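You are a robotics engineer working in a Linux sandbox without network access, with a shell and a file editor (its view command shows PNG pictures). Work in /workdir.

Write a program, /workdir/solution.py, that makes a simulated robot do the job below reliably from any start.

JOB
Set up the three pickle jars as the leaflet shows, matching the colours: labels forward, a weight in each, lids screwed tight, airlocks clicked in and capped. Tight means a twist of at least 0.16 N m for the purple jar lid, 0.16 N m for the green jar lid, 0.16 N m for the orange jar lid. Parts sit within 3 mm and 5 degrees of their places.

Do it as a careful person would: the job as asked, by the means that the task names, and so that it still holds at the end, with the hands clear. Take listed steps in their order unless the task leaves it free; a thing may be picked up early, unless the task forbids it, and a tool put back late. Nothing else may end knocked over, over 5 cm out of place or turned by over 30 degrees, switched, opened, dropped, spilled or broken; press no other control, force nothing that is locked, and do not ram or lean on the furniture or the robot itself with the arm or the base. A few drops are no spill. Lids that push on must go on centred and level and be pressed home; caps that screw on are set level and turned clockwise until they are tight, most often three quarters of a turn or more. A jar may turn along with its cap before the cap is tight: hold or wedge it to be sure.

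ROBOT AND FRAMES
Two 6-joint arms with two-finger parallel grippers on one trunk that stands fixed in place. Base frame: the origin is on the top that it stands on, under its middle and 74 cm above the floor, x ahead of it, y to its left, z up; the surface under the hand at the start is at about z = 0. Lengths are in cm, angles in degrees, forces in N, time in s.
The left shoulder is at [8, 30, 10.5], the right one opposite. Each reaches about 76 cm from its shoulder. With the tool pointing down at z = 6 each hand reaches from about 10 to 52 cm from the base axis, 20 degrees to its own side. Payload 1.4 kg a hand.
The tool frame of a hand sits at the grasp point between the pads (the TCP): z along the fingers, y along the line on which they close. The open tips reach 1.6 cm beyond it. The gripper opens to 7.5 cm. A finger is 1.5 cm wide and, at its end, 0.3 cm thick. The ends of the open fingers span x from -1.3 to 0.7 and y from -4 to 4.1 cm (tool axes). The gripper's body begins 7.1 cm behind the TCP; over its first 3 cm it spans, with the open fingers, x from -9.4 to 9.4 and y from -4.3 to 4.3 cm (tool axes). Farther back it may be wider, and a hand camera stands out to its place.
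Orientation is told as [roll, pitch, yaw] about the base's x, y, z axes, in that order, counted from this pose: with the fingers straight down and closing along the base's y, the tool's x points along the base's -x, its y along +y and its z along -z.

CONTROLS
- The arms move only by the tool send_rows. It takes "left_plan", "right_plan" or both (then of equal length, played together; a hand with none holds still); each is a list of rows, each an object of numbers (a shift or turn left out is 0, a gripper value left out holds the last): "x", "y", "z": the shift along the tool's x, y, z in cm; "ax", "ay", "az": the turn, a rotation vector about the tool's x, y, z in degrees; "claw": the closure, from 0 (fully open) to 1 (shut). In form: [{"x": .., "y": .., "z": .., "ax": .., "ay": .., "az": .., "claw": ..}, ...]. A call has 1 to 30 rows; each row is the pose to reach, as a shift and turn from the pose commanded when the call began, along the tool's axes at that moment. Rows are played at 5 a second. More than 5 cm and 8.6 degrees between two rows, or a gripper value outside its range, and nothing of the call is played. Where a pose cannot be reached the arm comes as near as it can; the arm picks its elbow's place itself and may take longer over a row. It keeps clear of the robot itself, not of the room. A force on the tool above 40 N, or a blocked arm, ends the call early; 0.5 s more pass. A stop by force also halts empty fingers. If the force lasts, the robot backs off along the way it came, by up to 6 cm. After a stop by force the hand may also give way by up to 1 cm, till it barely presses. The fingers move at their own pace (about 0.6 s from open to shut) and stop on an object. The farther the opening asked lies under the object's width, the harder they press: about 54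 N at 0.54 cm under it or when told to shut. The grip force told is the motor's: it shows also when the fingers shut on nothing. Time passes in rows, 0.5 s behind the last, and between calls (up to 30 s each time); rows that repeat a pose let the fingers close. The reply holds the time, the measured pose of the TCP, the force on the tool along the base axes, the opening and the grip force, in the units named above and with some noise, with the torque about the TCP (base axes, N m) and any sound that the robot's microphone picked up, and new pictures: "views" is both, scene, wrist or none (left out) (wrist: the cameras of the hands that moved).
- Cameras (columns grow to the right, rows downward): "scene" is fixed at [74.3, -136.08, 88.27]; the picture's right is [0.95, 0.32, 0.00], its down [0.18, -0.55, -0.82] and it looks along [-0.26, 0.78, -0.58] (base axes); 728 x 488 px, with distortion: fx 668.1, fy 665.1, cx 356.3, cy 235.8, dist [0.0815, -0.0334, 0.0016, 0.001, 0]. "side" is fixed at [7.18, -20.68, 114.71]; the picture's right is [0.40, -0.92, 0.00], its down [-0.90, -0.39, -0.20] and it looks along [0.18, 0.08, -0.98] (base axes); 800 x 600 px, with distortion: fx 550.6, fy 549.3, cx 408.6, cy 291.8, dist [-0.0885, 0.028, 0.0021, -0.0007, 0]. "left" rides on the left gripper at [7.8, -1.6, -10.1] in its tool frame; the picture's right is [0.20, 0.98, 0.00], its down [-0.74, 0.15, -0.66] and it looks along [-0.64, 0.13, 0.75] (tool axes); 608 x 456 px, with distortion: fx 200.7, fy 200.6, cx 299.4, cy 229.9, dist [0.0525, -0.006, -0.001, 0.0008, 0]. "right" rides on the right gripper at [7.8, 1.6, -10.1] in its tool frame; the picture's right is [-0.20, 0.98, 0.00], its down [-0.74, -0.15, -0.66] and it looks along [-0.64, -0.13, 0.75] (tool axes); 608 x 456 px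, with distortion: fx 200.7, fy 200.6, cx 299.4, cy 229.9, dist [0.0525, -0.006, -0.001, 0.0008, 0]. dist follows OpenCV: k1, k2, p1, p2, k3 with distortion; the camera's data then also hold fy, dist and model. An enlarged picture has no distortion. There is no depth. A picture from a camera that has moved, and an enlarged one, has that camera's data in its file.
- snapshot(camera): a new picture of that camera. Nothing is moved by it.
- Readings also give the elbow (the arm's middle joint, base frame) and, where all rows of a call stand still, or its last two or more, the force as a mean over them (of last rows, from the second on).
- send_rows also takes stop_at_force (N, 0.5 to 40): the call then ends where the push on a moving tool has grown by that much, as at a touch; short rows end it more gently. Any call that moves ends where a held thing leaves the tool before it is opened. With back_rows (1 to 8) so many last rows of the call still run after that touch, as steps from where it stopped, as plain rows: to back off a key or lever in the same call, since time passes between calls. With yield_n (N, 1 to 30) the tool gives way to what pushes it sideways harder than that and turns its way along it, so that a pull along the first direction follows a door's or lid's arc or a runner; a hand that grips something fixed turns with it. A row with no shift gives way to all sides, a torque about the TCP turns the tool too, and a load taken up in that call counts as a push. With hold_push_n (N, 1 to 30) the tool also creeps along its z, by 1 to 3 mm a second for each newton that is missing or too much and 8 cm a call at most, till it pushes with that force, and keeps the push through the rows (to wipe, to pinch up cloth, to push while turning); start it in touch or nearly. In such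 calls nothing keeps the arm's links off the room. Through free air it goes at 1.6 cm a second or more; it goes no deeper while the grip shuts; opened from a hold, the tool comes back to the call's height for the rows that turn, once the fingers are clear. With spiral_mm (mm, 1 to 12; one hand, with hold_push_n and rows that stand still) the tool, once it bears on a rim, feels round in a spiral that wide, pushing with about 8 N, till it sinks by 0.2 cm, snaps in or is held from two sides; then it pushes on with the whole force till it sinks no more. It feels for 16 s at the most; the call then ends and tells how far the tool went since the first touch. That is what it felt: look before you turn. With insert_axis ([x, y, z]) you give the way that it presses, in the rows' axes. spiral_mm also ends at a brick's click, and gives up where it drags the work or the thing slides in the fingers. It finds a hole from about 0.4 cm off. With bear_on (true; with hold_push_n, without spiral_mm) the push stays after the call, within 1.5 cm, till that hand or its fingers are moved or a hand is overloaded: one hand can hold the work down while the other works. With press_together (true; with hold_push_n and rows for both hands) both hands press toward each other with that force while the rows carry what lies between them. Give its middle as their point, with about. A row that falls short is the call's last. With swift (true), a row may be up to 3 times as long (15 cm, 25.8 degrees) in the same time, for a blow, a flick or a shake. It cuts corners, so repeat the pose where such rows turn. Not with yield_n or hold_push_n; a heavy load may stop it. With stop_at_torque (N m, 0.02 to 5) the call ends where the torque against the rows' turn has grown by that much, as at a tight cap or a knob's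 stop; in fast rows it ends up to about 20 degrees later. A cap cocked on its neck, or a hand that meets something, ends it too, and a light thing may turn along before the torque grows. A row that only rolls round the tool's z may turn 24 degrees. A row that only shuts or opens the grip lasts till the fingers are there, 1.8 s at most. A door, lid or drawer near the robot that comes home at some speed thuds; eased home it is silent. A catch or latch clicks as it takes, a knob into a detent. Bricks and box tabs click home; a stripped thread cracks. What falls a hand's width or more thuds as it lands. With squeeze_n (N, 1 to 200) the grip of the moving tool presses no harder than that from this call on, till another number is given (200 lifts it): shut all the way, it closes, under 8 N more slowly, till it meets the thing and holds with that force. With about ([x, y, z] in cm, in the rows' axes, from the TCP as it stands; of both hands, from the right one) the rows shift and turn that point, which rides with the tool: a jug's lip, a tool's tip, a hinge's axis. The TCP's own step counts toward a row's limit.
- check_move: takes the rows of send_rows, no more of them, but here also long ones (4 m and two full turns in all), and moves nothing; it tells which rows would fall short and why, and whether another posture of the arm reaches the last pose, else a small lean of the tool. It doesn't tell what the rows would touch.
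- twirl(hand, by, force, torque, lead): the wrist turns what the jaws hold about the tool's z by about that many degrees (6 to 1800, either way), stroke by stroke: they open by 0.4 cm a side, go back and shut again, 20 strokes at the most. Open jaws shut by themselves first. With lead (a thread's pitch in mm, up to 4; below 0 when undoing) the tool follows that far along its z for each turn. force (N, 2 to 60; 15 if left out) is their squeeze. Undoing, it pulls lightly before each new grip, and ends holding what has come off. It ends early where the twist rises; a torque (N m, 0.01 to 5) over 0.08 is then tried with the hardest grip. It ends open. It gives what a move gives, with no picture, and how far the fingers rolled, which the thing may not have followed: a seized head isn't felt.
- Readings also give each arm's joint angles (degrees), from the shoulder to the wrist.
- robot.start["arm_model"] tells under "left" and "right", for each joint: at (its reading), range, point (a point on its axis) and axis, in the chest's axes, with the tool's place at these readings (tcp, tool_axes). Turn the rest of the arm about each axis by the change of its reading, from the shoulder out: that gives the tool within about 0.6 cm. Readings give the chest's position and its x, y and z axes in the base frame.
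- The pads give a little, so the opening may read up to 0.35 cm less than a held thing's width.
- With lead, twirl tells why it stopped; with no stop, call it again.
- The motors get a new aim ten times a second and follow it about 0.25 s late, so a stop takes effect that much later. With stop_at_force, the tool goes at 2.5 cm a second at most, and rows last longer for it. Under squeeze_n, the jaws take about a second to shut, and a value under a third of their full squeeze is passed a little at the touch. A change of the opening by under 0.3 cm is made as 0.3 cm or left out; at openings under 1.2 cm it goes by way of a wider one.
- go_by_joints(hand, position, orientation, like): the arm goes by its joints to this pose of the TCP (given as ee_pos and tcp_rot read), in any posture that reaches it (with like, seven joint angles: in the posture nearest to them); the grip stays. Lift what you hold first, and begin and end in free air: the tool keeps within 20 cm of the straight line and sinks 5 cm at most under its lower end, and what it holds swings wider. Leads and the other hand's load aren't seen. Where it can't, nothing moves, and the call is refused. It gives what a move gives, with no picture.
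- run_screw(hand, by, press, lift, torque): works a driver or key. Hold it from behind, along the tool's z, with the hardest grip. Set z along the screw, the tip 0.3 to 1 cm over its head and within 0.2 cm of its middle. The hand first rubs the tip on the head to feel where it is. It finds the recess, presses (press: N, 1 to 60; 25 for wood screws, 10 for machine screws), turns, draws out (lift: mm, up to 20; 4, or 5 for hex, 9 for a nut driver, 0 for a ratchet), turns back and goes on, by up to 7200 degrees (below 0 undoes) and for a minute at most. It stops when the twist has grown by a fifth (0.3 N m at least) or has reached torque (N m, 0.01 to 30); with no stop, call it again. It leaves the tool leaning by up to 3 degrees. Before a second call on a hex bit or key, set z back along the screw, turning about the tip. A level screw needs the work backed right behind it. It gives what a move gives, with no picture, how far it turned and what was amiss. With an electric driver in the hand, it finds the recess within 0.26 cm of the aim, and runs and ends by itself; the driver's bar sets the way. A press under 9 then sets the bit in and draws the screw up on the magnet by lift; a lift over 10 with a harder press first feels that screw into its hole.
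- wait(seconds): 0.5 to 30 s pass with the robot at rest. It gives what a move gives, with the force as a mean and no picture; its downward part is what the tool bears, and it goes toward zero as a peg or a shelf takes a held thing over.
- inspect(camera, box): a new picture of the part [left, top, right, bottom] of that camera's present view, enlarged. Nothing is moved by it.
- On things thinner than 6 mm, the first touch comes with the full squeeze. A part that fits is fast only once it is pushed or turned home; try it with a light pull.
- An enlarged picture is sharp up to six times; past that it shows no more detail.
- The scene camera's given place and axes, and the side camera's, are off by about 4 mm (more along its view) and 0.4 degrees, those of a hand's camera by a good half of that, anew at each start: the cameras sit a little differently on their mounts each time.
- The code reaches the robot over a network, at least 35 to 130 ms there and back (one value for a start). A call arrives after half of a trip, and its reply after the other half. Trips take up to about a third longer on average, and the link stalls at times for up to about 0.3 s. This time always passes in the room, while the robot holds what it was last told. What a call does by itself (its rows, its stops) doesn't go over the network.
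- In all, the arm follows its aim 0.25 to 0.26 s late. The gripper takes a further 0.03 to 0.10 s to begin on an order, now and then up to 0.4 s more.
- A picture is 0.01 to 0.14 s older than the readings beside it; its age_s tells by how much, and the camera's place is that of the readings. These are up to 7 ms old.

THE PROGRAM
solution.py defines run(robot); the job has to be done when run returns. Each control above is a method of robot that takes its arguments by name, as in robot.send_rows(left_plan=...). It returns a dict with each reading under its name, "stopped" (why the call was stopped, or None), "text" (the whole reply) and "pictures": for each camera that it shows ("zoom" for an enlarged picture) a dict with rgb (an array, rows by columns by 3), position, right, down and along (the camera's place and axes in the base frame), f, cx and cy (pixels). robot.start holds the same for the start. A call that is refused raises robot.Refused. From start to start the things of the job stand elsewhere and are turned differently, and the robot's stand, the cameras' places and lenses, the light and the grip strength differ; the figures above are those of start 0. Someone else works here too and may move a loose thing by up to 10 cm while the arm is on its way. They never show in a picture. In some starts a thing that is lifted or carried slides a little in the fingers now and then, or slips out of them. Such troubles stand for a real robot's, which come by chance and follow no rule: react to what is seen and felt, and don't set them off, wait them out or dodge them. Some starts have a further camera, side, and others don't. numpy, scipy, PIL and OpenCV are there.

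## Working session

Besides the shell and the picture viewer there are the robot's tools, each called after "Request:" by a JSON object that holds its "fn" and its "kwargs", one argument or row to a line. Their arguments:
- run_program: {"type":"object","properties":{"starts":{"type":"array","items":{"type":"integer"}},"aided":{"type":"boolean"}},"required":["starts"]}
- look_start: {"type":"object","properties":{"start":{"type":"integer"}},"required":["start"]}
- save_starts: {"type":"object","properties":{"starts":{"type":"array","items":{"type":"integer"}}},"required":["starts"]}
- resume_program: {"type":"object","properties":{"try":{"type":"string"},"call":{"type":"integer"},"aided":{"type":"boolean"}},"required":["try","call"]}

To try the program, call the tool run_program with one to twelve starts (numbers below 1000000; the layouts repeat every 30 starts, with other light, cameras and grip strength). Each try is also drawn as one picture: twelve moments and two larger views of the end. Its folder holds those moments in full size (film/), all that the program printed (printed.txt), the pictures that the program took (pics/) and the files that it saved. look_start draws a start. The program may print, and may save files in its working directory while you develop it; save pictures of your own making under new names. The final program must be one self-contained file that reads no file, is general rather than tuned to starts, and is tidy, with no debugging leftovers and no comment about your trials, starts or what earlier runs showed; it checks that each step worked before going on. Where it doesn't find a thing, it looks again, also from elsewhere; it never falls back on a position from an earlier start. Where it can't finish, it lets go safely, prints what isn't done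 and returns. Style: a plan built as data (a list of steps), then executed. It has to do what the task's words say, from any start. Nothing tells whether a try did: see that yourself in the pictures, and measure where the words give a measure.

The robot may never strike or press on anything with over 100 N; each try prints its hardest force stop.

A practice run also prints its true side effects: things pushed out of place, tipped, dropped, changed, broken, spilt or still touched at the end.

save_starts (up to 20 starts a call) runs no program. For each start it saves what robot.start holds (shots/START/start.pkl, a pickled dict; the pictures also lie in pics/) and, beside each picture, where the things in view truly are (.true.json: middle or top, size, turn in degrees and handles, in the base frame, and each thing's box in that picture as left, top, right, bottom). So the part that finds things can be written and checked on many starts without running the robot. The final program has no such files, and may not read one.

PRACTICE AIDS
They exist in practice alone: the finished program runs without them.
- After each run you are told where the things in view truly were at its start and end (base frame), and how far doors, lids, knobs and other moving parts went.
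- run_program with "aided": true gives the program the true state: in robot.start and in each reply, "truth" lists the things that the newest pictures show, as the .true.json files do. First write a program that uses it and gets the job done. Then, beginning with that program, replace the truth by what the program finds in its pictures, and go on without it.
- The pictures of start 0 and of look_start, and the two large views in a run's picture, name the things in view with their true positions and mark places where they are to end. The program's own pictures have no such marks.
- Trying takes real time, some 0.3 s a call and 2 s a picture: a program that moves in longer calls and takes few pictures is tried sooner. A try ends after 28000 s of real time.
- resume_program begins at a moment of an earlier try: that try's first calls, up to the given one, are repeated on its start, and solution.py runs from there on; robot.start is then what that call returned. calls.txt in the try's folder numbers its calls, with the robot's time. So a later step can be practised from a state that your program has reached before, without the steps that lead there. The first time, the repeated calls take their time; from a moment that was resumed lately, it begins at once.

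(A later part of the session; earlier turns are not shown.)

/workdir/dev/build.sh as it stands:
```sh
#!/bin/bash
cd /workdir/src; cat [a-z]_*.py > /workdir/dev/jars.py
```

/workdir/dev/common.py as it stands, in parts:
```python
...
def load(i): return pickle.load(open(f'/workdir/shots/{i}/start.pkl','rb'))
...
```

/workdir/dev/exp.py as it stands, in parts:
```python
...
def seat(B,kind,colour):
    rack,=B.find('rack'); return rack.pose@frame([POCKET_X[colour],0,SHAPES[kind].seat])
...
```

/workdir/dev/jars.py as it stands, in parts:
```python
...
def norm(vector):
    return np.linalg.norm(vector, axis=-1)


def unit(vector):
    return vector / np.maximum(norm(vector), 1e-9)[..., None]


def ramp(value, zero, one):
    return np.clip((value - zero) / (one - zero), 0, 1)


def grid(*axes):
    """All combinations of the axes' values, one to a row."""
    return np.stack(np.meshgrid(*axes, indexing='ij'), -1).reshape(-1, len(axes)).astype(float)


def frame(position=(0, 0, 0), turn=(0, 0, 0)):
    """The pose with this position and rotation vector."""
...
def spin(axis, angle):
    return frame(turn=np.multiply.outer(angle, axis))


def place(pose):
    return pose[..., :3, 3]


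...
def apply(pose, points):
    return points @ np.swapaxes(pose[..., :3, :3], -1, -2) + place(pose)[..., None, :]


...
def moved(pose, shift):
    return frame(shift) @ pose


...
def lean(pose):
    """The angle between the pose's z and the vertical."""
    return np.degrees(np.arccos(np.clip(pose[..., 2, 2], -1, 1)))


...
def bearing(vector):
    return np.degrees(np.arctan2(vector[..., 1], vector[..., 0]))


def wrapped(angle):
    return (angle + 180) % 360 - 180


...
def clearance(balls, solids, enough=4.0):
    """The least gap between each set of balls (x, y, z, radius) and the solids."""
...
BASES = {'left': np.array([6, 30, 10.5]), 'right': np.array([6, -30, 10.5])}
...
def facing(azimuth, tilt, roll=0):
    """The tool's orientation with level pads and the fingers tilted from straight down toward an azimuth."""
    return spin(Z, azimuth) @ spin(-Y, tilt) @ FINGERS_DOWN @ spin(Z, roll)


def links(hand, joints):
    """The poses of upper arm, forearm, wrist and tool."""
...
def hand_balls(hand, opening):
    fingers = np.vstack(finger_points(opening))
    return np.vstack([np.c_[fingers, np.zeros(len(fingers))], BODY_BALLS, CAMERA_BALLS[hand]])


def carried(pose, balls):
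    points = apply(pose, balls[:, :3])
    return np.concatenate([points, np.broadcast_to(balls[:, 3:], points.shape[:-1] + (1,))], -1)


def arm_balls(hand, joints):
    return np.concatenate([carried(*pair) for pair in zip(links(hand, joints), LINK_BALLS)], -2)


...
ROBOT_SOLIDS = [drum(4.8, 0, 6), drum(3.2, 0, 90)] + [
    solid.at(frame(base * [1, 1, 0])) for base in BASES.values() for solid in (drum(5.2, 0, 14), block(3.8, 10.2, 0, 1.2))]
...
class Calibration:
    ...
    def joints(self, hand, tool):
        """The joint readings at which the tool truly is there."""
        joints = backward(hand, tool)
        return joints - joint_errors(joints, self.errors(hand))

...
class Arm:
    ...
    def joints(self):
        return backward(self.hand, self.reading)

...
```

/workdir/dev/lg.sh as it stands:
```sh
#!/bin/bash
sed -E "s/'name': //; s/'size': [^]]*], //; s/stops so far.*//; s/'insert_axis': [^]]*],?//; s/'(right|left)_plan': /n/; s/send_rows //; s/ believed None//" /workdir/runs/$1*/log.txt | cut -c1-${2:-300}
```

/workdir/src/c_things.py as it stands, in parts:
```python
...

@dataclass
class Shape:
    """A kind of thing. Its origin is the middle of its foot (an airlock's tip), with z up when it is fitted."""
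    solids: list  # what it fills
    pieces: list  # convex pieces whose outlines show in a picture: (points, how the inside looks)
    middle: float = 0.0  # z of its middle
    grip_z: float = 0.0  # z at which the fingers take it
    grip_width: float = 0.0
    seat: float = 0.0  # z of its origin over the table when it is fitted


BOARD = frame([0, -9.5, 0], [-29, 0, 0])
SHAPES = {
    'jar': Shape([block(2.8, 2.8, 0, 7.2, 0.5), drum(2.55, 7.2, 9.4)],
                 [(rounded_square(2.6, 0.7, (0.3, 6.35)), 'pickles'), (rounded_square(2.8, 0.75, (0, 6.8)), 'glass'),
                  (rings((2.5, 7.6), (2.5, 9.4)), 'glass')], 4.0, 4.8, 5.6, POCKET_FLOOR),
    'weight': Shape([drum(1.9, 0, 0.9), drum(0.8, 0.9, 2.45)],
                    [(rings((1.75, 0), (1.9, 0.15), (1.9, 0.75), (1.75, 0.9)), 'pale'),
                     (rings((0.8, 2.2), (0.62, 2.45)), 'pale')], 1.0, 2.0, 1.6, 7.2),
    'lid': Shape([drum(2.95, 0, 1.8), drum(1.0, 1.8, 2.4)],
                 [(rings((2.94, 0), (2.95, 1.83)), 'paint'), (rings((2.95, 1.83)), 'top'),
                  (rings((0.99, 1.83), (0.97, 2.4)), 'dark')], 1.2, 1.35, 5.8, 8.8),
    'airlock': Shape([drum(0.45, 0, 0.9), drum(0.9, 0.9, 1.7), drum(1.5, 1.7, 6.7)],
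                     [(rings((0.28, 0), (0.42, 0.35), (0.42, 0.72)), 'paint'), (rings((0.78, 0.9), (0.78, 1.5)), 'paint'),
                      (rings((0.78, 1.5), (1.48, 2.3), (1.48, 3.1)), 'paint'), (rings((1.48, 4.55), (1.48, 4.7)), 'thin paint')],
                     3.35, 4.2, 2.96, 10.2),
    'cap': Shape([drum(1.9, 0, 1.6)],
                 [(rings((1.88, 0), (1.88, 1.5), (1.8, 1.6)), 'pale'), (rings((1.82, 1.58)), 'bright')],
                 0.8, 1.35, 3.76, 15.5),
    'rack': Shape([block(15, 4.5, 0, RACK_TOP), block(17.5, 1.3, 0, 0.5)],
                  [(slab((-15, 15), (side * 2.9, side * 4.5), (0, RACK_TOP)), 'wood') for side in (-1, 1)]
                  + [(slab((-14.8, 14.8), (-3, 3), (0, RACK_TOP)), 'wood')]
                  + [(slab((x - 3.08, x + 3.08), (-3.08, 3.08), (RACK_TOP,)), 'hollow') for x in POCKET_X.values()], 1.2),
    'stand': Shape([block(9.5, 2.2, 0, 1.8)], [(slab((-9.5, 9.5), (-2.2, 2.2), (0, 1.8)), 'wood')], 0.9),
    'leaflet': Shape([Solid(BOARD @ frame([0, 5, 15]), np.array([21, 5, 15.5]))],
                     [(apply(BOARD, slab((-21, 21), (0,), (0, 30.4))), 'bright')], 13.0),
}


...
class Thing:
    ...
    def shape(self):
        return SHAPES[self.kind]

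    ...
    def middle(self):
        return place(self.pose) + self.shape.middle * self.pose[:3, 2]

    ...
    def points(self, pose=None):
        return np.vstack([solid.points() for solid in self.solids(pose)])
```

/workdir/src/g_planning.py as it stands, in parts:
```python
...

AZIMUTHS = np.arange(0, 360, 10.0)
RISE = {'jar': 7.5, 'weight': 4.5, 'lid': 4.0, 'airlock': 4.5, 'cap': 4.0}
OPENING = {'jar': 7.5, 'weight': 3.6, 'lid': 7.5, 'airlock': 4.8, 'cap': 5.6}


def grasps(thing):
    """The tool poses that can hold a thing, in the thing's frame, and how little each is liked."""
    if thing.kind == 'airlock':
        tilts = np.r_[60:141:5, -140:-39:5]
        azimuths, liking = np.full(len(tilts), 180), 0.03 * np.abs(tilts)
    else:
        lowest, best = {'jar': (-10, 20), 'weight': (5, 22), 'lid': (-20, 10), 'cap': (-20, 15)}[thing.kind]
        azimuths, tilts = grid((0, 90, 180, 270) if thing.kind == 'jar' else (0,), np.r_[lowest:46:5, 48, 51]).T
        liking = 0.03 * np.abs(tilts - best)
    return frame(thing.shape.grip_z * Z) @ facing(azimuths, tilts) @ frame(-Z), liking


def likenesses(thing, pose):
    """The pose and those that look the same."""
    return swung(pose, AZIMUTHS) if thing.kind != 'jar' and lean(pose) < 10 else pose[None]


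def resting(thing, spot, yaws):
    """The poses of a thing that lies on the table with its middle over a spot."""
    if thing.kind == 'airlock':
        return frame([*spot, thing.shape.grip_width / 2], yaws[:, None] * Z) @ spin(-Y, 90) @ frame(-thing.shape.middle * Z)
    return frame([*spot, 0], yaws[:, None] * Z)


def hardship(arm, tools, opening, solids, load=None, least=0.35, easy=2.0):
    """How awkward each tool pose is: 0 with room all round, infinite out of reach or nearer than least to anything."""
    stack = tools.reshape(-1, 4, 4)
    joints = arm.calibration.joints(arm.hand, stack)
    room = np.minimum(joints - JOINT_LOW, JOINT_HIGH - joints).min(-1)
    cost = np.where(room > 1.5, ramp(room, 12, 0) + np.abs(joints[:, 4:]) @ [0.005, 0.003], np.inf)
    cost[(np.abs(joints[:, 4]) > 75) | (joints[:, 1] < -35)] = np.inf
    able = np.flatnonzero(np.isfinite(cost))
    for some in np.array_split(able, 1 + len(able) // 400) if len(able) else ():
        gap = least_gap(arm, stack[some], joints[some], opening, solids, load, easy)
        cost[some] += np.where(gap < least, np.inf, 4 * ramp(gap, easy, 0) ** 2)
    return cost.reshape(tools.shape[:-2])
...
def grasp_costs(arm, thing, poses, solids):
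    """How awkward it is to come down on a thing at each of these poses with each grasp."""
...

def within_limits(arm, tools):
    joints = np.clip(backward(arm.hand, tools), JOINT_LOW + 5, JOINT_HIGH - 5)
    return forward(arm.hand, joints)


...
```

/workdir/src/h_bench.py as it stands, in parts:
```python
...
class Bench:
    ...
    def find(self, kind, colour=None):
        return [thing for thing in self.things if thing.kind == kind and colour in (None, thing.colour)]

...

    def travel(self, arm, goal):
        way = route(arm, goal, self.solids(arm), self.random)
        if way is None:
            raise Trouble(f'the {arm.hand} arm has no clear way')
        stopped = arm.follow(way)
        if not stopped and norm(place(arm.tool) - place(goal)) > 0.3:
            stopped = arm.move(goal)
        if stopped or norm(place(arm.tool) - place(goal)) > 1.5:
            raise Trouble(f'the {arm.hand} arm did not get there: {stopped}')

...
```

```bash
cd /workdir; dev/lg.sh 015 200 | grep -v "{n1}"
```

```text
[20] {n4} t 29.8 pos [36.22, -25.63, 14.99] F [-0.62, -0.23, -0.42] T [0.03, -0.04, -0.01] w 0.0 41.4
[20] [2.6  2.68 3.28 1.99 2.11 3.55 3.62 2.37 2.63 3.89]
[21] {n30} t 36.5 pos [34.4, -49.77, 7.83] F [-0.4, -0.4, 0.7] T [0.01, 0.01, -0.02] w 0.0 41.2
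[22] {n2} t 37.5 pos [34.02, -49.18, 5.49] F [-0.6, -0.6, 0.9] T [0.01, 0.01, 0.03] w 0.0 41.1
[23]   fit cap q 0.78 438 moved [ 0.32 -0.48 -0.13  0.    0.    0.  ] at [ 33.35 -49.14   0.67] lean 0.0 err [ 0.55 -0.14 -0.13] tilt 0 yaw 42.0 42.0
[23] True
[23] [2.4  2.48 3.08 1.89 2.01 3.36 3.43 2.37 3.76 3.7 ]
[24] {n3} t 38.9 pos [34.67, -49.28, 3.14] F [-1.0, 0.6, 1.4] T [0.04, 0.06, 0.03] w 0.0 41.9
[27] TRUE {'airlock cap', 'centre': [32.8, -49.0, 0.8], 'yaw': 42.0, 'tilt': 0, 'foot_top_z': [0.0, 1.6]}
[28] {n6, 'hold_push_n': 2, } t 42.4 pos [34.69, -49.54, 1.34] F [-0.24, 0.01, 2.09] T [0.04, 0.05, 0.0] w 0.0 41.4
[28] [ 0.05 -0.09 -0.29]
[29] TRUE {'airlock cap', 'centre': [32.8, -49.0, 0.8], 'yaw': 42.0, 'tilt': 1, 'foot_top_z': [0.0, 1.7]}
[30] {n14, 'hold_push_n': 2, } t 45.9 pos [31.34, -48.54, 1.37] F [5.1, -1.3, 4.3] T [0.18, 0.4, -0.02] w 0.0 41.8
[30] [-3.33  0.95 -0.29]
[31] TRUE {'airlock cap', 'centre': [30.2, -48.1, 0.8], 'yaw': 41.0, 'tilt': 0, 'foot_top_z': [0.0, 1.6]}
[32] {n5} t 47.6 pos [30.99, -48.17, 4.3] F [0.9, -0.6, -2.2] T [-0.06, -0.08, -0.02] w 0.0 41.4
[33] {n2} t 48.6 pos [31.19, -48.6, 5.24] F [1.0, -0.3, -1.2] T [-0.04, 0.02, -0.04] w 0.0 41.5
[34] TRUE {'airlock cap', 'centre': [30.0, -47.9, 0.8], 'yaw': 41.0, 'tilt': 0, 'foot_top_z': [0.0, 1.6]}
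[35]   fit cap q 0.80 438 moved [ 0.42 -0.87 -0.06  0.    0.   -0.  ] at [ 30.49 -48.14   0.62] lean 0.0 err [ 0.49 -0.24 -0.18] tilt 0 yaw 41.0 42.0
[35] True
[35] [ inf 1.24 0.91 1.03  inf 1.18 2.52 1.48  inf 4.7 ]
[36] {n30} t 55.6 pos [38.35, -43.8, 8.39] F [1.3, -1.3, -0.6] T [0.07, 0.0, -0.02] w 0.0 41.6
[37] {n16} t 59.4 pos [42.93, -38.82, 5.74] F [-0.2, 0.6, 1.1] T [0.04, 0.05, 0.03] w 0.0 42.4
[38]   fit cap q 0.73 438 moved [ 0.71  0.23 -0.06 -0.    0.    0.  ] at [ 42.42 -39.17   0.74] lean 0.0 err [ 0.72 -0.17 -0.06] tilt 0 yaw -31.0 -31.0
[38] True
[38] [ inf 0.97 0.91 1.01  inf 1.18 2.49 1.48  inf 3.55]
[39] {n3} t 60.8 pos [43.93, -38.97, 3.17] F [-1.4, -0.5, 2.6] T [0.04, 0.04, -0.01] w 0.0 41.5
[41] TRUE {'airlock cap', 'centre': [41.7, -39.0, 0.8], 'yaw': -31.0, 'tilt': 0, 'foot_top_z': [0.0, 1.6]}
[42] {n6, 'hold_push_n': 2, } t 63.5 pos [44.05, -39.11, 1.52] F [-0.14, -0.1, 2.06] T [0.01, 0.06, 0.0] w 0.0 41.5
[42] [ 0.19 -0.12 -0.29]
[43] TRUE {'airlock cap', 'centre': [41.8, -39.0, 0.8], 'yaw': -31.0, 'tilt': 0, 'foot_top_z': [0.0, 1.6]}
[44] {n14, 'hold_push_n': 2, } t 67.0 pos [40.9, -39.34, 1.4] F [1.6, -0.3, 3.9] T [0.06, 0.02, -0.03] w 0.0 41.7
[44] [-3.02 -0.34 -0.43]
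[45] TRUE {'airlock cap', 'centre': [38.8, -39.1, 0.8], 'yaw': -32.0, 'tilt': 0, 'foot_top_z': [0.0, 1.6]}
[46] {n4} t 68.5 pos [40.18, -39.24, 3.62] F [1.0, -0.3, -2.3] T [-0.03, -0.08, 0.01] w 0.0 41.5
[47] {n2} t 69.5 pos [40.71, -39.31, 5.29] F [-0.3, -0.4, -2.0] T [0.02, 0.03, -0.02] w 0.0 41.4
[48] TRUE {'airlock cap', 'centre': [38.3, -39.1, 0.8], 'yaw': -32.0, 'tilt': 0, 'foot_top_z': [0.0, 1.6]}
[49]   fit cap q 0.75 438 moved [ 0.49  0.37 -0.02 -0.    0.    0.  ] at [ 39.03 -39.16   0.72] lean 0.0 err [ 0.73 -0.06 -0.08] tilt 0 yaw -32.0 -31.0
[49] True
[49] [ inf  inf 0.77 0.92 0.98 1.63]
[50] {n27} t 76.0 pos [71.73, -61.24, 6.95] F [3.3, -1.7, -0.3] T [-0.02, 0.0, -0.01] w 0.0 41.4
[52]   fit purple airlock q 0.62 341 moved [ 0.21 -0.59  0.45  2.43 -1.1  -0.02] at [ 71.52 -60.65   1.64] lean 91.1 err [ 0.82 -0.25  0.14] tilt 90 yaw -75.0 -72.6
[52] True
[52] [ inf  inf  inf  inf 0.98 2.73]
[53] {n3} t 78.3 pos [72.47, -61.73, 4.08] F [3.7, -1.2, -0.9] T [-0.03, 0.03, 0.0] w 0.0 42.2
[55] TRUE {'purple airlock', 'centre': [70.7, -60.4, 1.5], 'yaw': -75.0, 'tilt': 90, 'foot_top_z': [0.0, 3.0]}
[56] {n6, 'hold_push_n': 2, } t 81.0 pos [72.67, -61.7, 2.98] F [-0.05, 0.21, 1.28] T [0.04, 0.01, 0.01] w 0.0 41.7
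[56] [ 0.2  -0.11  0.38]
[57] TRUE {'purple airlock', 'centre': [70.7, -60.5, 1.5], 'yaw': 15.0, 'tilt': 90, 'foot_top_z': [-0.1, 3.1]}
[58] {n9, 'hold_push_n': 2, } t 83.5 pos [70.8, -61.5, 3.08] F [4.4, -4.0, 3.6] T [0.0, -0.05, 0.01] w 0.0 41.6
[58] [-1.71  0.1   0.47]
[59] TRUE {'purple airlock', 'centre': [69.6, -60.4, 1.5], 'yaw': -165.0, 'tilt': 90, 'foot_top_z': [-0.6, 3.5]}
[60] {n5} t 85.2 pos [70.38, -60.99, 4.02] F [0.0, 0.3, -1.5] T [-0.06, -0.02, -0.06] w 0.0 41.1
[61] {n4} t 86.6 pos [70.81, -61.31, 6.84] F [0.2, 0.4, -0.5] T [-0.02, 0.03, 0.04] w 0.0 41.5
[62] TRUE {'purple airlock', 'centre': [69.4, -60.2, 1.5], 'yaw': -165.0, 'tilt': 90, 'foot_top_z': [-0.6, 3.6]}
[63]   fit purple airlock q 0.65 273 moved [ 0.18 -0.    0.06 -0.81  0.5   0.01] at [ 70.37 -60.19   1.85] lean 90.6 err [0.97 0.01 0.35] tilt 90 yaw -165.0 -73.4
[63] True
[63] [ inf  inf 0.77 0.86 0.98 1.3 ]
[64] {n5} t 88.5 pos [71.45, -61.38, 7.3] F [-7.3, 2.2, 0.4] T [-0.04, -0.04, 0.03] w 0.0 41.4
[66]   fit purple airlock q 0.55 349 moved [-0.06  0.07  0.    1.59 -0.61  0.01] at [ 70.39 -60.19   1.76] lean 91.2 err [0.99 0.01 0.26] tilt 90 yaw -165.0 -71.8
[66] True
[66] [ inf  inf 0.77 0.86 0.98 1.33]
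[67] {n2} t 90.6 pos [71.43, -61.11, 4.39] F [5.4, -1.9, 1.0] T [-0.01, 0.03, -0.03] w 0.0 42.0
[70] TRUE {'purple airlock', 'centre': [69.4, -60.2, 1.5], 'yaw': -165.0, 'tilt': 90, 'foot_top_z': [-0.6, 3.6]}
[71] {n6, 'hold_push_n': 2, } t 94.2 pos [71.62, -61.13, 2.91] F [-0.25, 0.0, 1.27] T [0.06, 0.08, 0.02] w 0.0 41.7
[71] [ 0.28 -0.    0.33]
[72] TRUE {'purple airlock', 'centre': [69.6, -60.2, 1.5], 'yaw': -165.0, 'tilt': 90, 'foot_top_z': [-0.5, 3.5]}
[73] {n9, 'hold_push_n': 2, } t 96.7 pos [69.85, -61.03, 3.07] F [5.2, -3.5, 2.9] T [-0.02, -0.01, 0.01] w 0.0 41.9
[73] [-1.53  0.11  0.48]
[74] TRUE {'purple airlock', 'centre': [68.5, -60.2, 1.5], 'yaw': -167.0, 'tilt': 90, 'foot_top_z': [-0.5, 3.5]}
[75] {n4} t 98.2 pos [69.32, -60.43, 4.33] F [-0.4, 0.3, -1.4] T [-0.05, -0.07, 0.0] w 0.0 41.2
[76] {n3} t 99.4 pos [69.76, -60.69, 6.84] F [4.5, -1.4, -1.0] T [0.01, 0.03, 0.01] w 0.0 41.7
[77] TRUE {'purple airlock', 'centre': [68.0, -59.6, 1.5], 'yaw': -166.0, 'tilt': 90, 'foot_top_z': [-0.5, 3.5]}
[78]   fit purple airlock q 0.66 282 moved [-0.05  0.06 -0.15 -2.18  0.43  0.04] at [ 69.03 -59.57   1.74] lean 90.8 err [1.03 0.03 0.24] tilt 90 yaw -166.0 -74.0
[78] True
[78] [ inf  inf 1.23 1.65 1.67 1.66]
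[79] {n7} t 101.7 pos [76.61, -49.48, 7.25] F [-1.8, 0.2, 0.6] T [0.01, -0.02, -0.01] w 0.0 41.6
[81]   fit orange airlock q 0.38 293 moved [ 0.32 -0.57 -0.46 -1.44  0.83 -0.01] at [ 77.16 -48.6    1.87] lean 89.2 err [ 0.66 -0.1   0.37] tilt 90 yaw -142.0 -143.4
[81] False
[81] [ inf  inf 1.23 1.65 1.67 1.66]
[82] {n3} t 104.0 pos [76.57, -48.92, 4.15] F [-1.7, -0.7, 0.4] T [-0.01, 0.04, 0.01] w 0.0 41.6
[84] TRUE {'orange airlock', 'centre': [76.5, -48.5, 1.5], 'yaw': -142.0, 'tilt': 90, 'foot_top_z': [0.0, 3.0]}
[85] {n6, 'hold_push_n': 2, } t 106.7 pos [76.81, -49.2, 3.24] F [-0.21, -0.11, 1.89] T [0.01, 0.07, 0.02] w 0.0 41.4
[85] [ 0.22 -0.16  0.67]
[86] TRUE {'orange airlock', 'centre': [76.7, -48.7, 1.5], 'yaw': -37.0, 'tilt': 88, 'foot_top_z': [-0.3, 3.3]}
[87] {n9, 'hold_push_n': 2, } t 109.2 pos [75.25, -48.37, 3.29] F [4.2, -0.3, 2.8] T [0.06, -0.09, -0.02] w 0.0 41.8
[87] [-1.37  0.68  0.71]
[88] TRUE {'orange airlock', 'centre': [76.0, -48.0, 1.5], 'yaw': 128.0, 'tilt': 90, 'foot_top_z': [-0.5, 3.5]}
[89] {n5} t 110.9 pos [74.47, -48.44, 4.56] F [-0.1, -0.1, -0.9] T [-0.04, -0.04, 0.02] w 0.0 41.6
[90] {n3} t 112.1 pos [75.18, -48.42, 7.02] F [-0.6, -0.2, -1.1] T [-0.01, 0.03, -0.01] w 0.0 41.5
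[91] TRUE {'orange airlock', 'centre': [75.9, -47.9, 1.5], 'yaw': 129.0, 'tilt': 90, 'foot_top_z': [-0.6, 3.6]}
[92]   fit orange airlock q 0.24 206 moved [-1.06 -1.56 -1.51 -9.5  -0.17  0.02] at [ 77.13 -48.01   0.43] lean 90.2 err [ 1.23 -0.11 -1.07] tilt 90 yaw 129.0 -151.5
[92] False
[92] [ inf  inf 0.78 0.86 1.67 1.38]
[93] {n3} t 113.6 pos [75.35, -48.68, 7.5] F [1.9, 0.1, 0.5] T [0.03, -0.01, 0.04] w 0.0 41.9
[95]   fit orange airlock q 0.13 285 moved [-0.76 -1.3  -0.65 -2.57 -0.04 -0.  ] at [ 76.51 -48.69   0.74] lean 90.0 err [ 0.61 -0.79 -0.76] tilt 90 yaw 129.0 -144.6
[95] False
[95] [ inf  inf 0.78 0.86 1.67 1.38]
[96] {n3} t 115.9 pos [75.33, -48.84, 4.05] F [0.5, 0.5, 0.9] T [0.01, 0.04, -0.01] w 0.0 41.9
[102] TRUE {'orange airlock', 'centre': [75.9, -47.9, 1.5], 'yaw': 128.0, 'tilt': 90, 'foot_top_z': [-0.6, 3.6]}
[103] {n6, 'hold_push_n': 2, } t 121.8 pos [75.67, -48.93, 3.25] F [0.01, -0.1, 1.82] T [0.03, 0.03, 0.02] w 0.0 40.9
[103] [ 0.28 -0.2   0.67]
[104] TRUE {'orange airlock', 'centre': [76.0, -48.0, 1.5], 'yaw': 127.0, 'tilt': 89, 'foot_top_z': [-0.5, 3.5]}
[105] {n9, 'hold_push_n': 2, } t 124.2 pos [74.05, -48.24, 3.3] F [5.8, -0.7, 4.1] T [0.04, -0.07, 0.02] w 0.0 41.7
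[105] [-1.37  0.49  0.71]
[106] TRUE {'orange airlock', 'centre': [75.4, -47.4, 1.5], 'yaw': 129.0, 'tilt': 90, 'foot_top_z': [-0.6, 3.6]}
[107] {n5} t 125.9 pos [73.3, -48.3, 4.51] F [-0.1, -0.3, -1.1] T [-0.01, -0.03, -0.01] w 0.0 41.8
[108] {n3} t 127.3 pos [73.76, -48.12, 7.12] F [5.7, -1.0, -1.7] T [0.05, 0.07, 0.02] w 0.0 41.8
[109] TRUE {'orange airlock', 'centre': [75.3, -47.3, 1.5], 'yaw': 129.0, 'tilt': 90, 'foot_top_z': [-0.5, 3.5]}
[110]   fit orange airlock q 0.35 206 moved [ 0.26 -0.99 -2.25 -0.75  0.17 -0.01] at [ 76.44 -47.23   1.77] lean 89.8 err [1.14 0.07 0.27] tilt 90 yaw 129.0 -142.8
[110] False
```

```bash
cd /workdir
python - <<'E'
p='/workdir/src/g_planning.py'; s=open(p).read()
s=s.replace("""        tilts = np.r_[60:141:5, -140:-39:5]
        azimuths, liking = np.full(len(tilts), 180), 0.03 * np.abs(tilts)
""","""        tilts = np.r_[40:321:7]
        azimuths, liking = np.full(len(tilts), 180), 0.02 * np.abs(np.abs(wrapped(tilts)) - 75)
""")
s+='''@dataclass
class Move:
    """Taking a thing up at one pose and bringing it to another."""
    arm: Arm
    start: np.ndarray
    grasp: np.ndarray
    end: np.ndarray
    cost: float  # of this move and of those that have to follow
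    final: bool


def cheapest_move(thing, goals, rests, arms, solids):
    """The first move of the easiest way to one of the goals, by way of up to two of the resting poses; or None."""
    holds, _ = grasps(thing)
    starts = likenesses(thing, thing.pose)
    taking = {arm: grasp_costs(arm, thing, starts, solids[arm]) + (0 if arm.calibrated else 1.5) for arm in arms}
    ending = {arm: grasp_costs(arm, thing, goals, solids[arm]) + (0 if arm.calibrated else 1.5) for arm in arms}

    def best(ends, costs, final):
        totals = {arm: taking[arm].min(0) + costs[arm].min(0) for arm in arms}
        arm = min(arms, key=lambda arm: totals[arm].min())
        hold = totals[arm].argmin()
        return Move(arm, starts[taking[arm][:, hold].argmin()], holds[hold], ends[costs[arm][:, hold].argmin()],
                    totals[arm][hold], final)

    move = best(goals, ending, True)
    possible = all(np.isfinite(min(cost.min() for cost in costs.values())) for costs in (taking, ending))
    if move.cost > REGRASP_COST + 2 and possible and len(rests):
        parking = {arm: grasp_costs(arm, thing, rests.reshape(-1, 4, 4), solids[arm]) for arm in arms}
        for _ in range(2):
            onward = np.min([(parking[arm] + ending[arm].min(0)).min(1) for arm in arms], 0) + REGRASP_COST
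            onward = np.repeat(onward.reshape(rests.shape[:-2]).min(-1), rests.shape[-3])
            ending = {arm: parking[arm] + onward[:, None] for arm in arms}
            move = min(move, best(rests.reshape(-1, 4, 4), ending, False), key=lambda move: move.cost)
    return move if np.isfinite(move.cost) else None


'''
s=s.replace("OPENING = {","REGRASP_COST = 3.0\nOPENING = {")
s=s.replace('''def resting(thing, spot, yaws):
    """The poses of a thing that lies on the table with its middle over a spot."""
    if thing.kind == 'airlock':
        return frame([*spot, thing.shape.grip_width / 2], yaws[:, None] * Z) @ spin(-Y, 90) @ frame(-thing.shape.middle * Z)
    return frame([*spot, 0], yaws[:, None] * Z)
''','''def resting(thing, spots, yaws):
    """The poses, by spot and yaw, of a thing that lies on the table with its middle over the spots."""
    poses = frame(np.pad(spots, ((0, 0), (0, 1)))[:, None], np.outer(yaws, Z))
    if thing.kind == 'airlock':
        return poses @ frame(thing.shape.grip_width / 2 * Z, -90 * Y) @ frame(-thing.shape.middle * Z)
    return poses
''')
open(p,'w').write(s)
p='/workdir/src/h_bench.py'; s=open(p).read()
s=s.replace('''    def travel(self, arm, goal):''','''    def free_spots(self, thing):
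        """Spots amid the things, and so on the table, with room all round."""
        outline = cv2.convexHull(np.float32([other.middle[:2] for other in self.things] + [base[:2] for base in BASES.values()]))
        spots = np.array([spot for spot in grid(np.arange(10, 70, 4), np.arange(-70, 70, 4))
                          if cv2.pointPolygonTest(outline, tuple(spot), True) > 1])
        solids = ROBOT_SOLIDS + [solid for other in self.things if other is not thing for solid in other.solids()]
        room = clearance(np.pad(spots, ((0, 0), (0, 2)))[:, None] + [0, 0, 0.5, 0], solids, 12)
        return spots[room > 6.5]

    def next_move(self, thing, goals, without=()):
        """The next move that brings a thing nearer to one of the goals, or None."""
        rests = resting(thing, self.free_spots(thing), np.arange(0, 360, 30.0))
        if thing.kind in ('jar', 'airlock'):
            rests = rests[:, :, None]
        solids = {arm: self.solids(arm, [thing, *without]) for arm in self.arms.values()}
        return cheapest_move(thing, goals, rests, list(self.arms.values()), solids)

    def travel(self, arm, goal):''')
open(p,'w').write(s)
E
dev/build.sh; cat > /tmp/w.py <<'E'
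import sys,time,pickle; sys.path.insert(0,'/workdir/dev')
from exp import *
n,B,_=pickle.load(open('/workdir/runs/012_start0/cp_screwed.pkl','rb'))
for a in B.find('airlock')+B.find('cap'):
    t=time.time(); m=B.next_move(a,likenesses(a,seat(B,a.kind,'orange')))
    print(a,a.middle,len(B.free_spots(a)),'%.1fs'%(time.time()-t),m and (m.arm.hand,m.cost,m.final,place(m.end),m.arm.calibration.joints(m.arm.hand,m.start@m.grasp),m.arm.calibration.joints(m.arm.hand,m.end@m.grasp),lean(m.grasp)))
E
python /tmp/w.py
```

```text
purple airlock [ 70.7 -60.4   1.5] 67 0.0s None
green airlock [ 53.1 -20.4   1.5] 68 0.0s None
orange airlock [ 76.5 -48.5   1.5] 66 0.0s None
cap [ 63.4 -26.2   0.8] 67 0.0s ('right', np.float64(1.239578521281183), True, array([ 47.9 , -30.49,  15.5 ]), array([ 4.4 , 55.25, 49.  , 47.32,  2.88,  3.19]), array([ 0.01, 14.45, 78.56, 58.69,  2.33,  2.22]), np.float64(150.0))
cap [ 41.7 -39.    0.8] 72 0.0s ('right', np.float64(0.9585999599413391), True, array([ 47.9 , -30.49,  15.5 ]), array([-14.41,  11.93, 116.21,  28.54,  -1.73,  -5.48]), array([-0.2 , 19.89, 69.86, 66.93,  1.84,  2.24]), np.float64(155.00000000000003))
cap [ 32.8 -49.    0.8] 69 0.0s ('right', np.float64(0.9281809488647446), True, array([ 47.9 , -30.49,  15.5 ]), array([-34.96,   3.78, 125.63,  27.29,   0.98,   0.39]), array([-0.2 , 19.89, 69.86, 66.93,  1.84,  2.24]), np.float64(155.00000000000003))
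```

```bash
cd /workdir
python - <<'E'
p='/workdir/src/g_planning.py'; s=open(p).read()
head=s[:s.index("AZIMUTHS =")]
tail=s[s.index("def within_limits("):]
mid='''AZIMUTHS = np.arange(0, 360, 10.0)
REGRASP_COST = 3.0
RISE = {'jar': 7.0, 'weight': 4.5, 'lid': 4.0, 'airlock': 4.5, 'cap': 4.0, 'stand': 4.0}
OPENING = {'jar': 7.5, 'weight': 3.6, 'lid': 7.5, 'airlock': 4.5, 'cap': 5.4, 'stand': 6.2}
# Where a finger hooks a thing to drag it: how far behind its middle, how high, and how far the tip goes beyond.
HOOKS = {'weight': (0.7, 2.45, 1.0), 'lid': (0.97, 2.4, 1.0), 'airlock': (0.5, 2.9, 1.8), 'cap': (1.88, 1.6, 1.0)}


def grasps(thing):
    """The tool poses that can hold a thing, in the thing's frame, and how little each is liked."""
    if thing.kind == 'airlock':
        tilts = np.r_[40:321:7]
        azimuths, liking = np.full(len(tilts), 180), 0.02 * np.abs(np.abs(wrapped(tilts)) - 70)
    else:
        lowest, best = {'jar': (-10, 20), 'weight': (5, 22)}.get(thing.kind, (-20, 15))
        sides = {'jar': (0, 90, 180, 270), 'stand': (0, 180)}.get(thing.kind, (0,))
        azimuths, tilts = grid(sides, np.r_[lowest:46:5, 48, 51]).T
        liking = 0.03 * np.abs(tilts - best)
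    return frame(thing.shape.grip_z * Z) @ facing(azimuths, tilts) @ frame(-Z), liking


def likenesses(thing, pose):
    """The pose and those that look the same."""
    if thing.kind in ('jar', 'stand'):
        return pose[None]
    if not 45 < lean(pose) < 135:
        return pose @ spin(Z, AZIMUTHS)
    return pose @ spin(Z, bearing(pose[2, :2]) + np.arange(-24, 25, 6))


def resting(thing, spots, yaws):
    """The poses, by spot and yaw, of a thing that lies on the table with its middle over the spots."""
    poses = frame(np.pad(spots, ((0, 0), (0, 1)))[:, None], np.outer(yaws, Z))
    if thing.kind == 'airlock':
        return poses @ frame(thing.shape.grip_width / 2 * Z, -90 * Y) @ frame(-thing.shape.middle * Z)
    return poses


def as_balls(points):
    return np.concatenate([points, np.zeros(points.shape[:-1] + (1,))], -1)


def hardship(arm, tools, opening, solids, least=0.35, easy=2.0):
    """How awkward each tool pose is: 0 with room all round, infinite out of reach or nearer than least to anything."""
    stack = tools.reshape(-1, 4, 4)
    if not len(stack):
        return np.zeros(0)
    joints = arm.calibration.joints(arm.hand, stack)
    room = np.minimum(joints - JOINT_LOW, JOINT_HIGH - joints).min(-1)
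    cost = np.where(room > 1.5, ramp(room, 12, 0) + np.abs(joints[:, 4:]) @ [0.005, 0.003], np.inf)
    cost[(np.abs(joints[:, 4]) > 75) | (joints[:, 1] < -35)] = np.inf
    able = np.flatnonzero(np.isfinite(cost))
    for some in np.array_split(able, 1 + len(able) // 400) if len(able) else ():
        gap = least_gap(arm, stack[some], joints[some], opening, solids, None, easy)
        cost[some] += np.where(gap < least, np.inf, 4 * ramp(gap, easy, 0) ** 2)
    return cost.reshape(tools.shape[:-2])


def least_gap(arm, tools, joints, opening, solids, load, enough):
    """The gap that arm, hand and load leave. The fingertips may come closer to the table than the rest."""
    own = hand_balls(arm.hand, opening)
    hand = carried(tools, own if load is None else np.vstack([own, as_balls(load)]))
    balls = np.concatenate([hand, arm_balls(arm.hand, joints)], 1)
    over_table = balls[..., 2] - balls[..., 3]
    over_table[:, np.flatnonzero(own[:, 2] > 0)] *= 3
    from_upper_arm = apply(np.linalg.inv(links(arm.hand, joints)[0]), hand[..., :3])
    from_upper_arm[..., 2] -= np.clip(from_upper_arm[..., 2], 0, UPPER_ARM)
    return np.min([clearance(balls, solids, enough), over_table.min(1),
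                   (norm(from_upper_arm) - hand[..., 3] - 4.5).min(1)], 0)


def grasp_costs(arm, thing, poses, solids):
    """How awkward it is to come down on a thing at each of these poses with each grasp."""
    holds, liking = grasps(thing)
    tools = poses[:, None] @ holds
    cost = np.zeros(tools.shape[:2]) + liking + (0 if arm.calibrated else 1.5)
    for share in (0, 1, 0.5):
        able = np.isfinite(cost)
        raised = moved(tools[able], share * RISE[thing.kind] * Z)
        cost[able] += hardship(arm, raised, OPENING[thing.kind], solids) * (1 if share == 0 else 0.3)
    return cost


def onward_costs(thing, rests, parking, ending):
    """For each resting pose, the cost of going on from it or from one that looks the same."""
    onward = np.min([(parking[arm] + ending[arm].min(0)).min(1) for arm in parking], 0).reshape(rests.shape[:2])
    if thing.kind in ('weight', 'lid', 'cap'):
        onward[:] = onward.min(1, keepdims=True)
    return onward.ravel()


@dataclass
class Move:
    """Taking a thing up at one pose and bringing it to another."""
    arm: Arm
    start: np.ndarray
    grasp: np.ndarray
    end: np.ndarray
    cost: float  # of this move and of those that have to follow
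    final: bool

    @property
    def tools(self):
        return np.array([self.start, self.end]) @ self.grasp


def cheapest_move(thing, goals, extras, rests, solids):
    """The first move of the easiest way to one of the goals, by way of up to two resting poses; or None.

    Each goal has an extra cost, and each arm its own solids.
    """
    holds, _ = grasps(thing)
    starts = likenesses(thing, thing.pose)
    taking = {arm: grasp_costs(arm, thing, starts, solids[arm]) for arm in solids}
    if not any(np.isfinite(costs).any() for costs in taking.values()):
        return None

    def best(ends, costs, final):
        totals = {arm: taking[arm].min(0) + costs[arm].min(0) for arm in solids}
        arm = min(solids, key=lambda arm: totals[arm].min())
        hold = totals[arm].argmin()
        return Move(arm, starts[taking[arm][:, hold].argmin()], holds[hold], ends[costs[arm][:, hold].argmin()],
                    totals[arm][hold], final)

    ending = {arm: grasp_costs(arm, thing, goals, solids[arm]) + extras[:, None] for arm in solids}
    move = best(goals, ending, True)
    least = sum(min(costs.min() for costs in both.values()) for both in (taking, ending))
    if move.cost > least + REGRASP_COST and len(rests):
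        parking = {arm: grasp_costs(arm, thing, rests.reshape(-1, 4, 4), solids[arm]) for arm in solids}
        for _ in range(2):
            onward = onward_costs(thing, rests, parking, ending) + REGRASP_COST
            ending = {arm: parking[arm] + onward[:, None] for arm in solids}
            move = min(move, best(rests.reshape(-1, 4, 4), ending, False), key=lambda move: move.cost)
    return move if np.isfinite(move.cost) else None


@dataclass
class Drag:
    """Pulling a thing along the table with the back of a shut finger."""
    arm: Arm
    hook: np.ndarray  # the tool's pose, counted from the spot under the thing's middle
    pull: np.ndarray  # the finger's way in one stroke
    gain: np.ndarray  # the thing's way in one stroke
    tools: np.ndarray
    cost: float


def hooks(thing, heading):
    """Tool poses that hook a thing's far edge, from the spot under its middle; the finger's and the thing's way."""
    behind, height, beyond = HOOKS[thing.kind]
    out = spin(Z, heading)[:3, 0]
    contact, pull, gain = behind * out, -4 * out, -3.3 * out
    if thing.kind == 'airlock':
        axis = unit(thing.pose[:3, 2] * [1, 1, 0])
        if abs(axis @ out) > 0.85:
            contact, beyond = axis * (3.35 if axis @ out > 0 else -1.05), 1.0
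        else:
            contact, pull, gain = contact + axis, -3 * out, -1.7 * unit(out - axis * (axis @ out))
    tilts, rolls = grid((50, 56, 62, 66, 70, 73), (-90, 90)).T
    offsets = np.outer(np.sign(rolls), Y) * (0.3 + 0.115 * beyond) + (beyond - 1.6) * Z
    return frame(contact + height * Z) @ facing(heading, tilts, rolls) @ frame(offsets), pull, gain


def cheapest_drag(thing, solids):
    """The first stroke of the easiest drag to a place where the thing can be taken up; or None."""
    if thing.kind not in HOOKS:
        return None
    drags, spot = [], thing.middle * [1, 1, 0]
    for arm, turn in itertools.product(solids, range(-60, 61, 10)):
        choices, pull, gain = hooks(thing, bearing(spot - BASES[arm.hand]) + turn)
        tools = moved(choices[:, None], spot + np.array([0.4 * Z, 3.5 * Z, pull + 0.4 * Z]))
        costs = hardship(arm, tools, 0, solids[arm], least=0.2) @ [1, 0.3, 0.3] + 0.03 * (180 - lean(choices))
        for strokes in range(1, 9) if np.isfinite(costs.min()) else ():
            pose = moved(thing.pose, strokes * gain)
            if clearance(as_balls(thing.points(pose)), solids[arm]) < 0.3:
                break
            taking = grasp_costs(arm, thing, likenesses(thing, pose), solids[arm]).min()
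            if np.isfinite(taking):
                k = costs.argmin()
                drags.append(Drag(arm, choices[k], pull, gain, tools[k], costs[k] + taking + strokes))
                break
    return min(drags, key=lambda drag: drag.cost, default=None)


'''
open(p,'w').write(head+mid+tail[:tail.index("@dataclass\nclass Move")] if "@dataclass\nclass Move" in tail else head+mid+tail)
E
grep -n "^def \|^class " src/g_planning.py
```

```text
11:def grasps(thing):
24:def likenesses(thing, pose):
33:def resting(thing, spots, yaws):
41:def as_balls(points):
45:def hardship(arm, tools, opening, solids, least=0.35, easy=2.0):
61:def least_gap(arm, tools, joints, opening, solids, load, enough):
74:def grasp_costs(arm, thing, poses, solids):
86:def onward_costs(thing, rests, parking, ending):
95:class Move:
109:def cheapest_move(thing, goals, extras, rests, solids):
140:class Drag:
150:def hooks(thing, heading):
166:def cheapest_drag(thing, solids):
187:def within_limits(arm, tools):
192:def sweep(arm, start, end, parts):
204:def leg(arm, start, end):
221:def route(arm, goal, solids, random):
```

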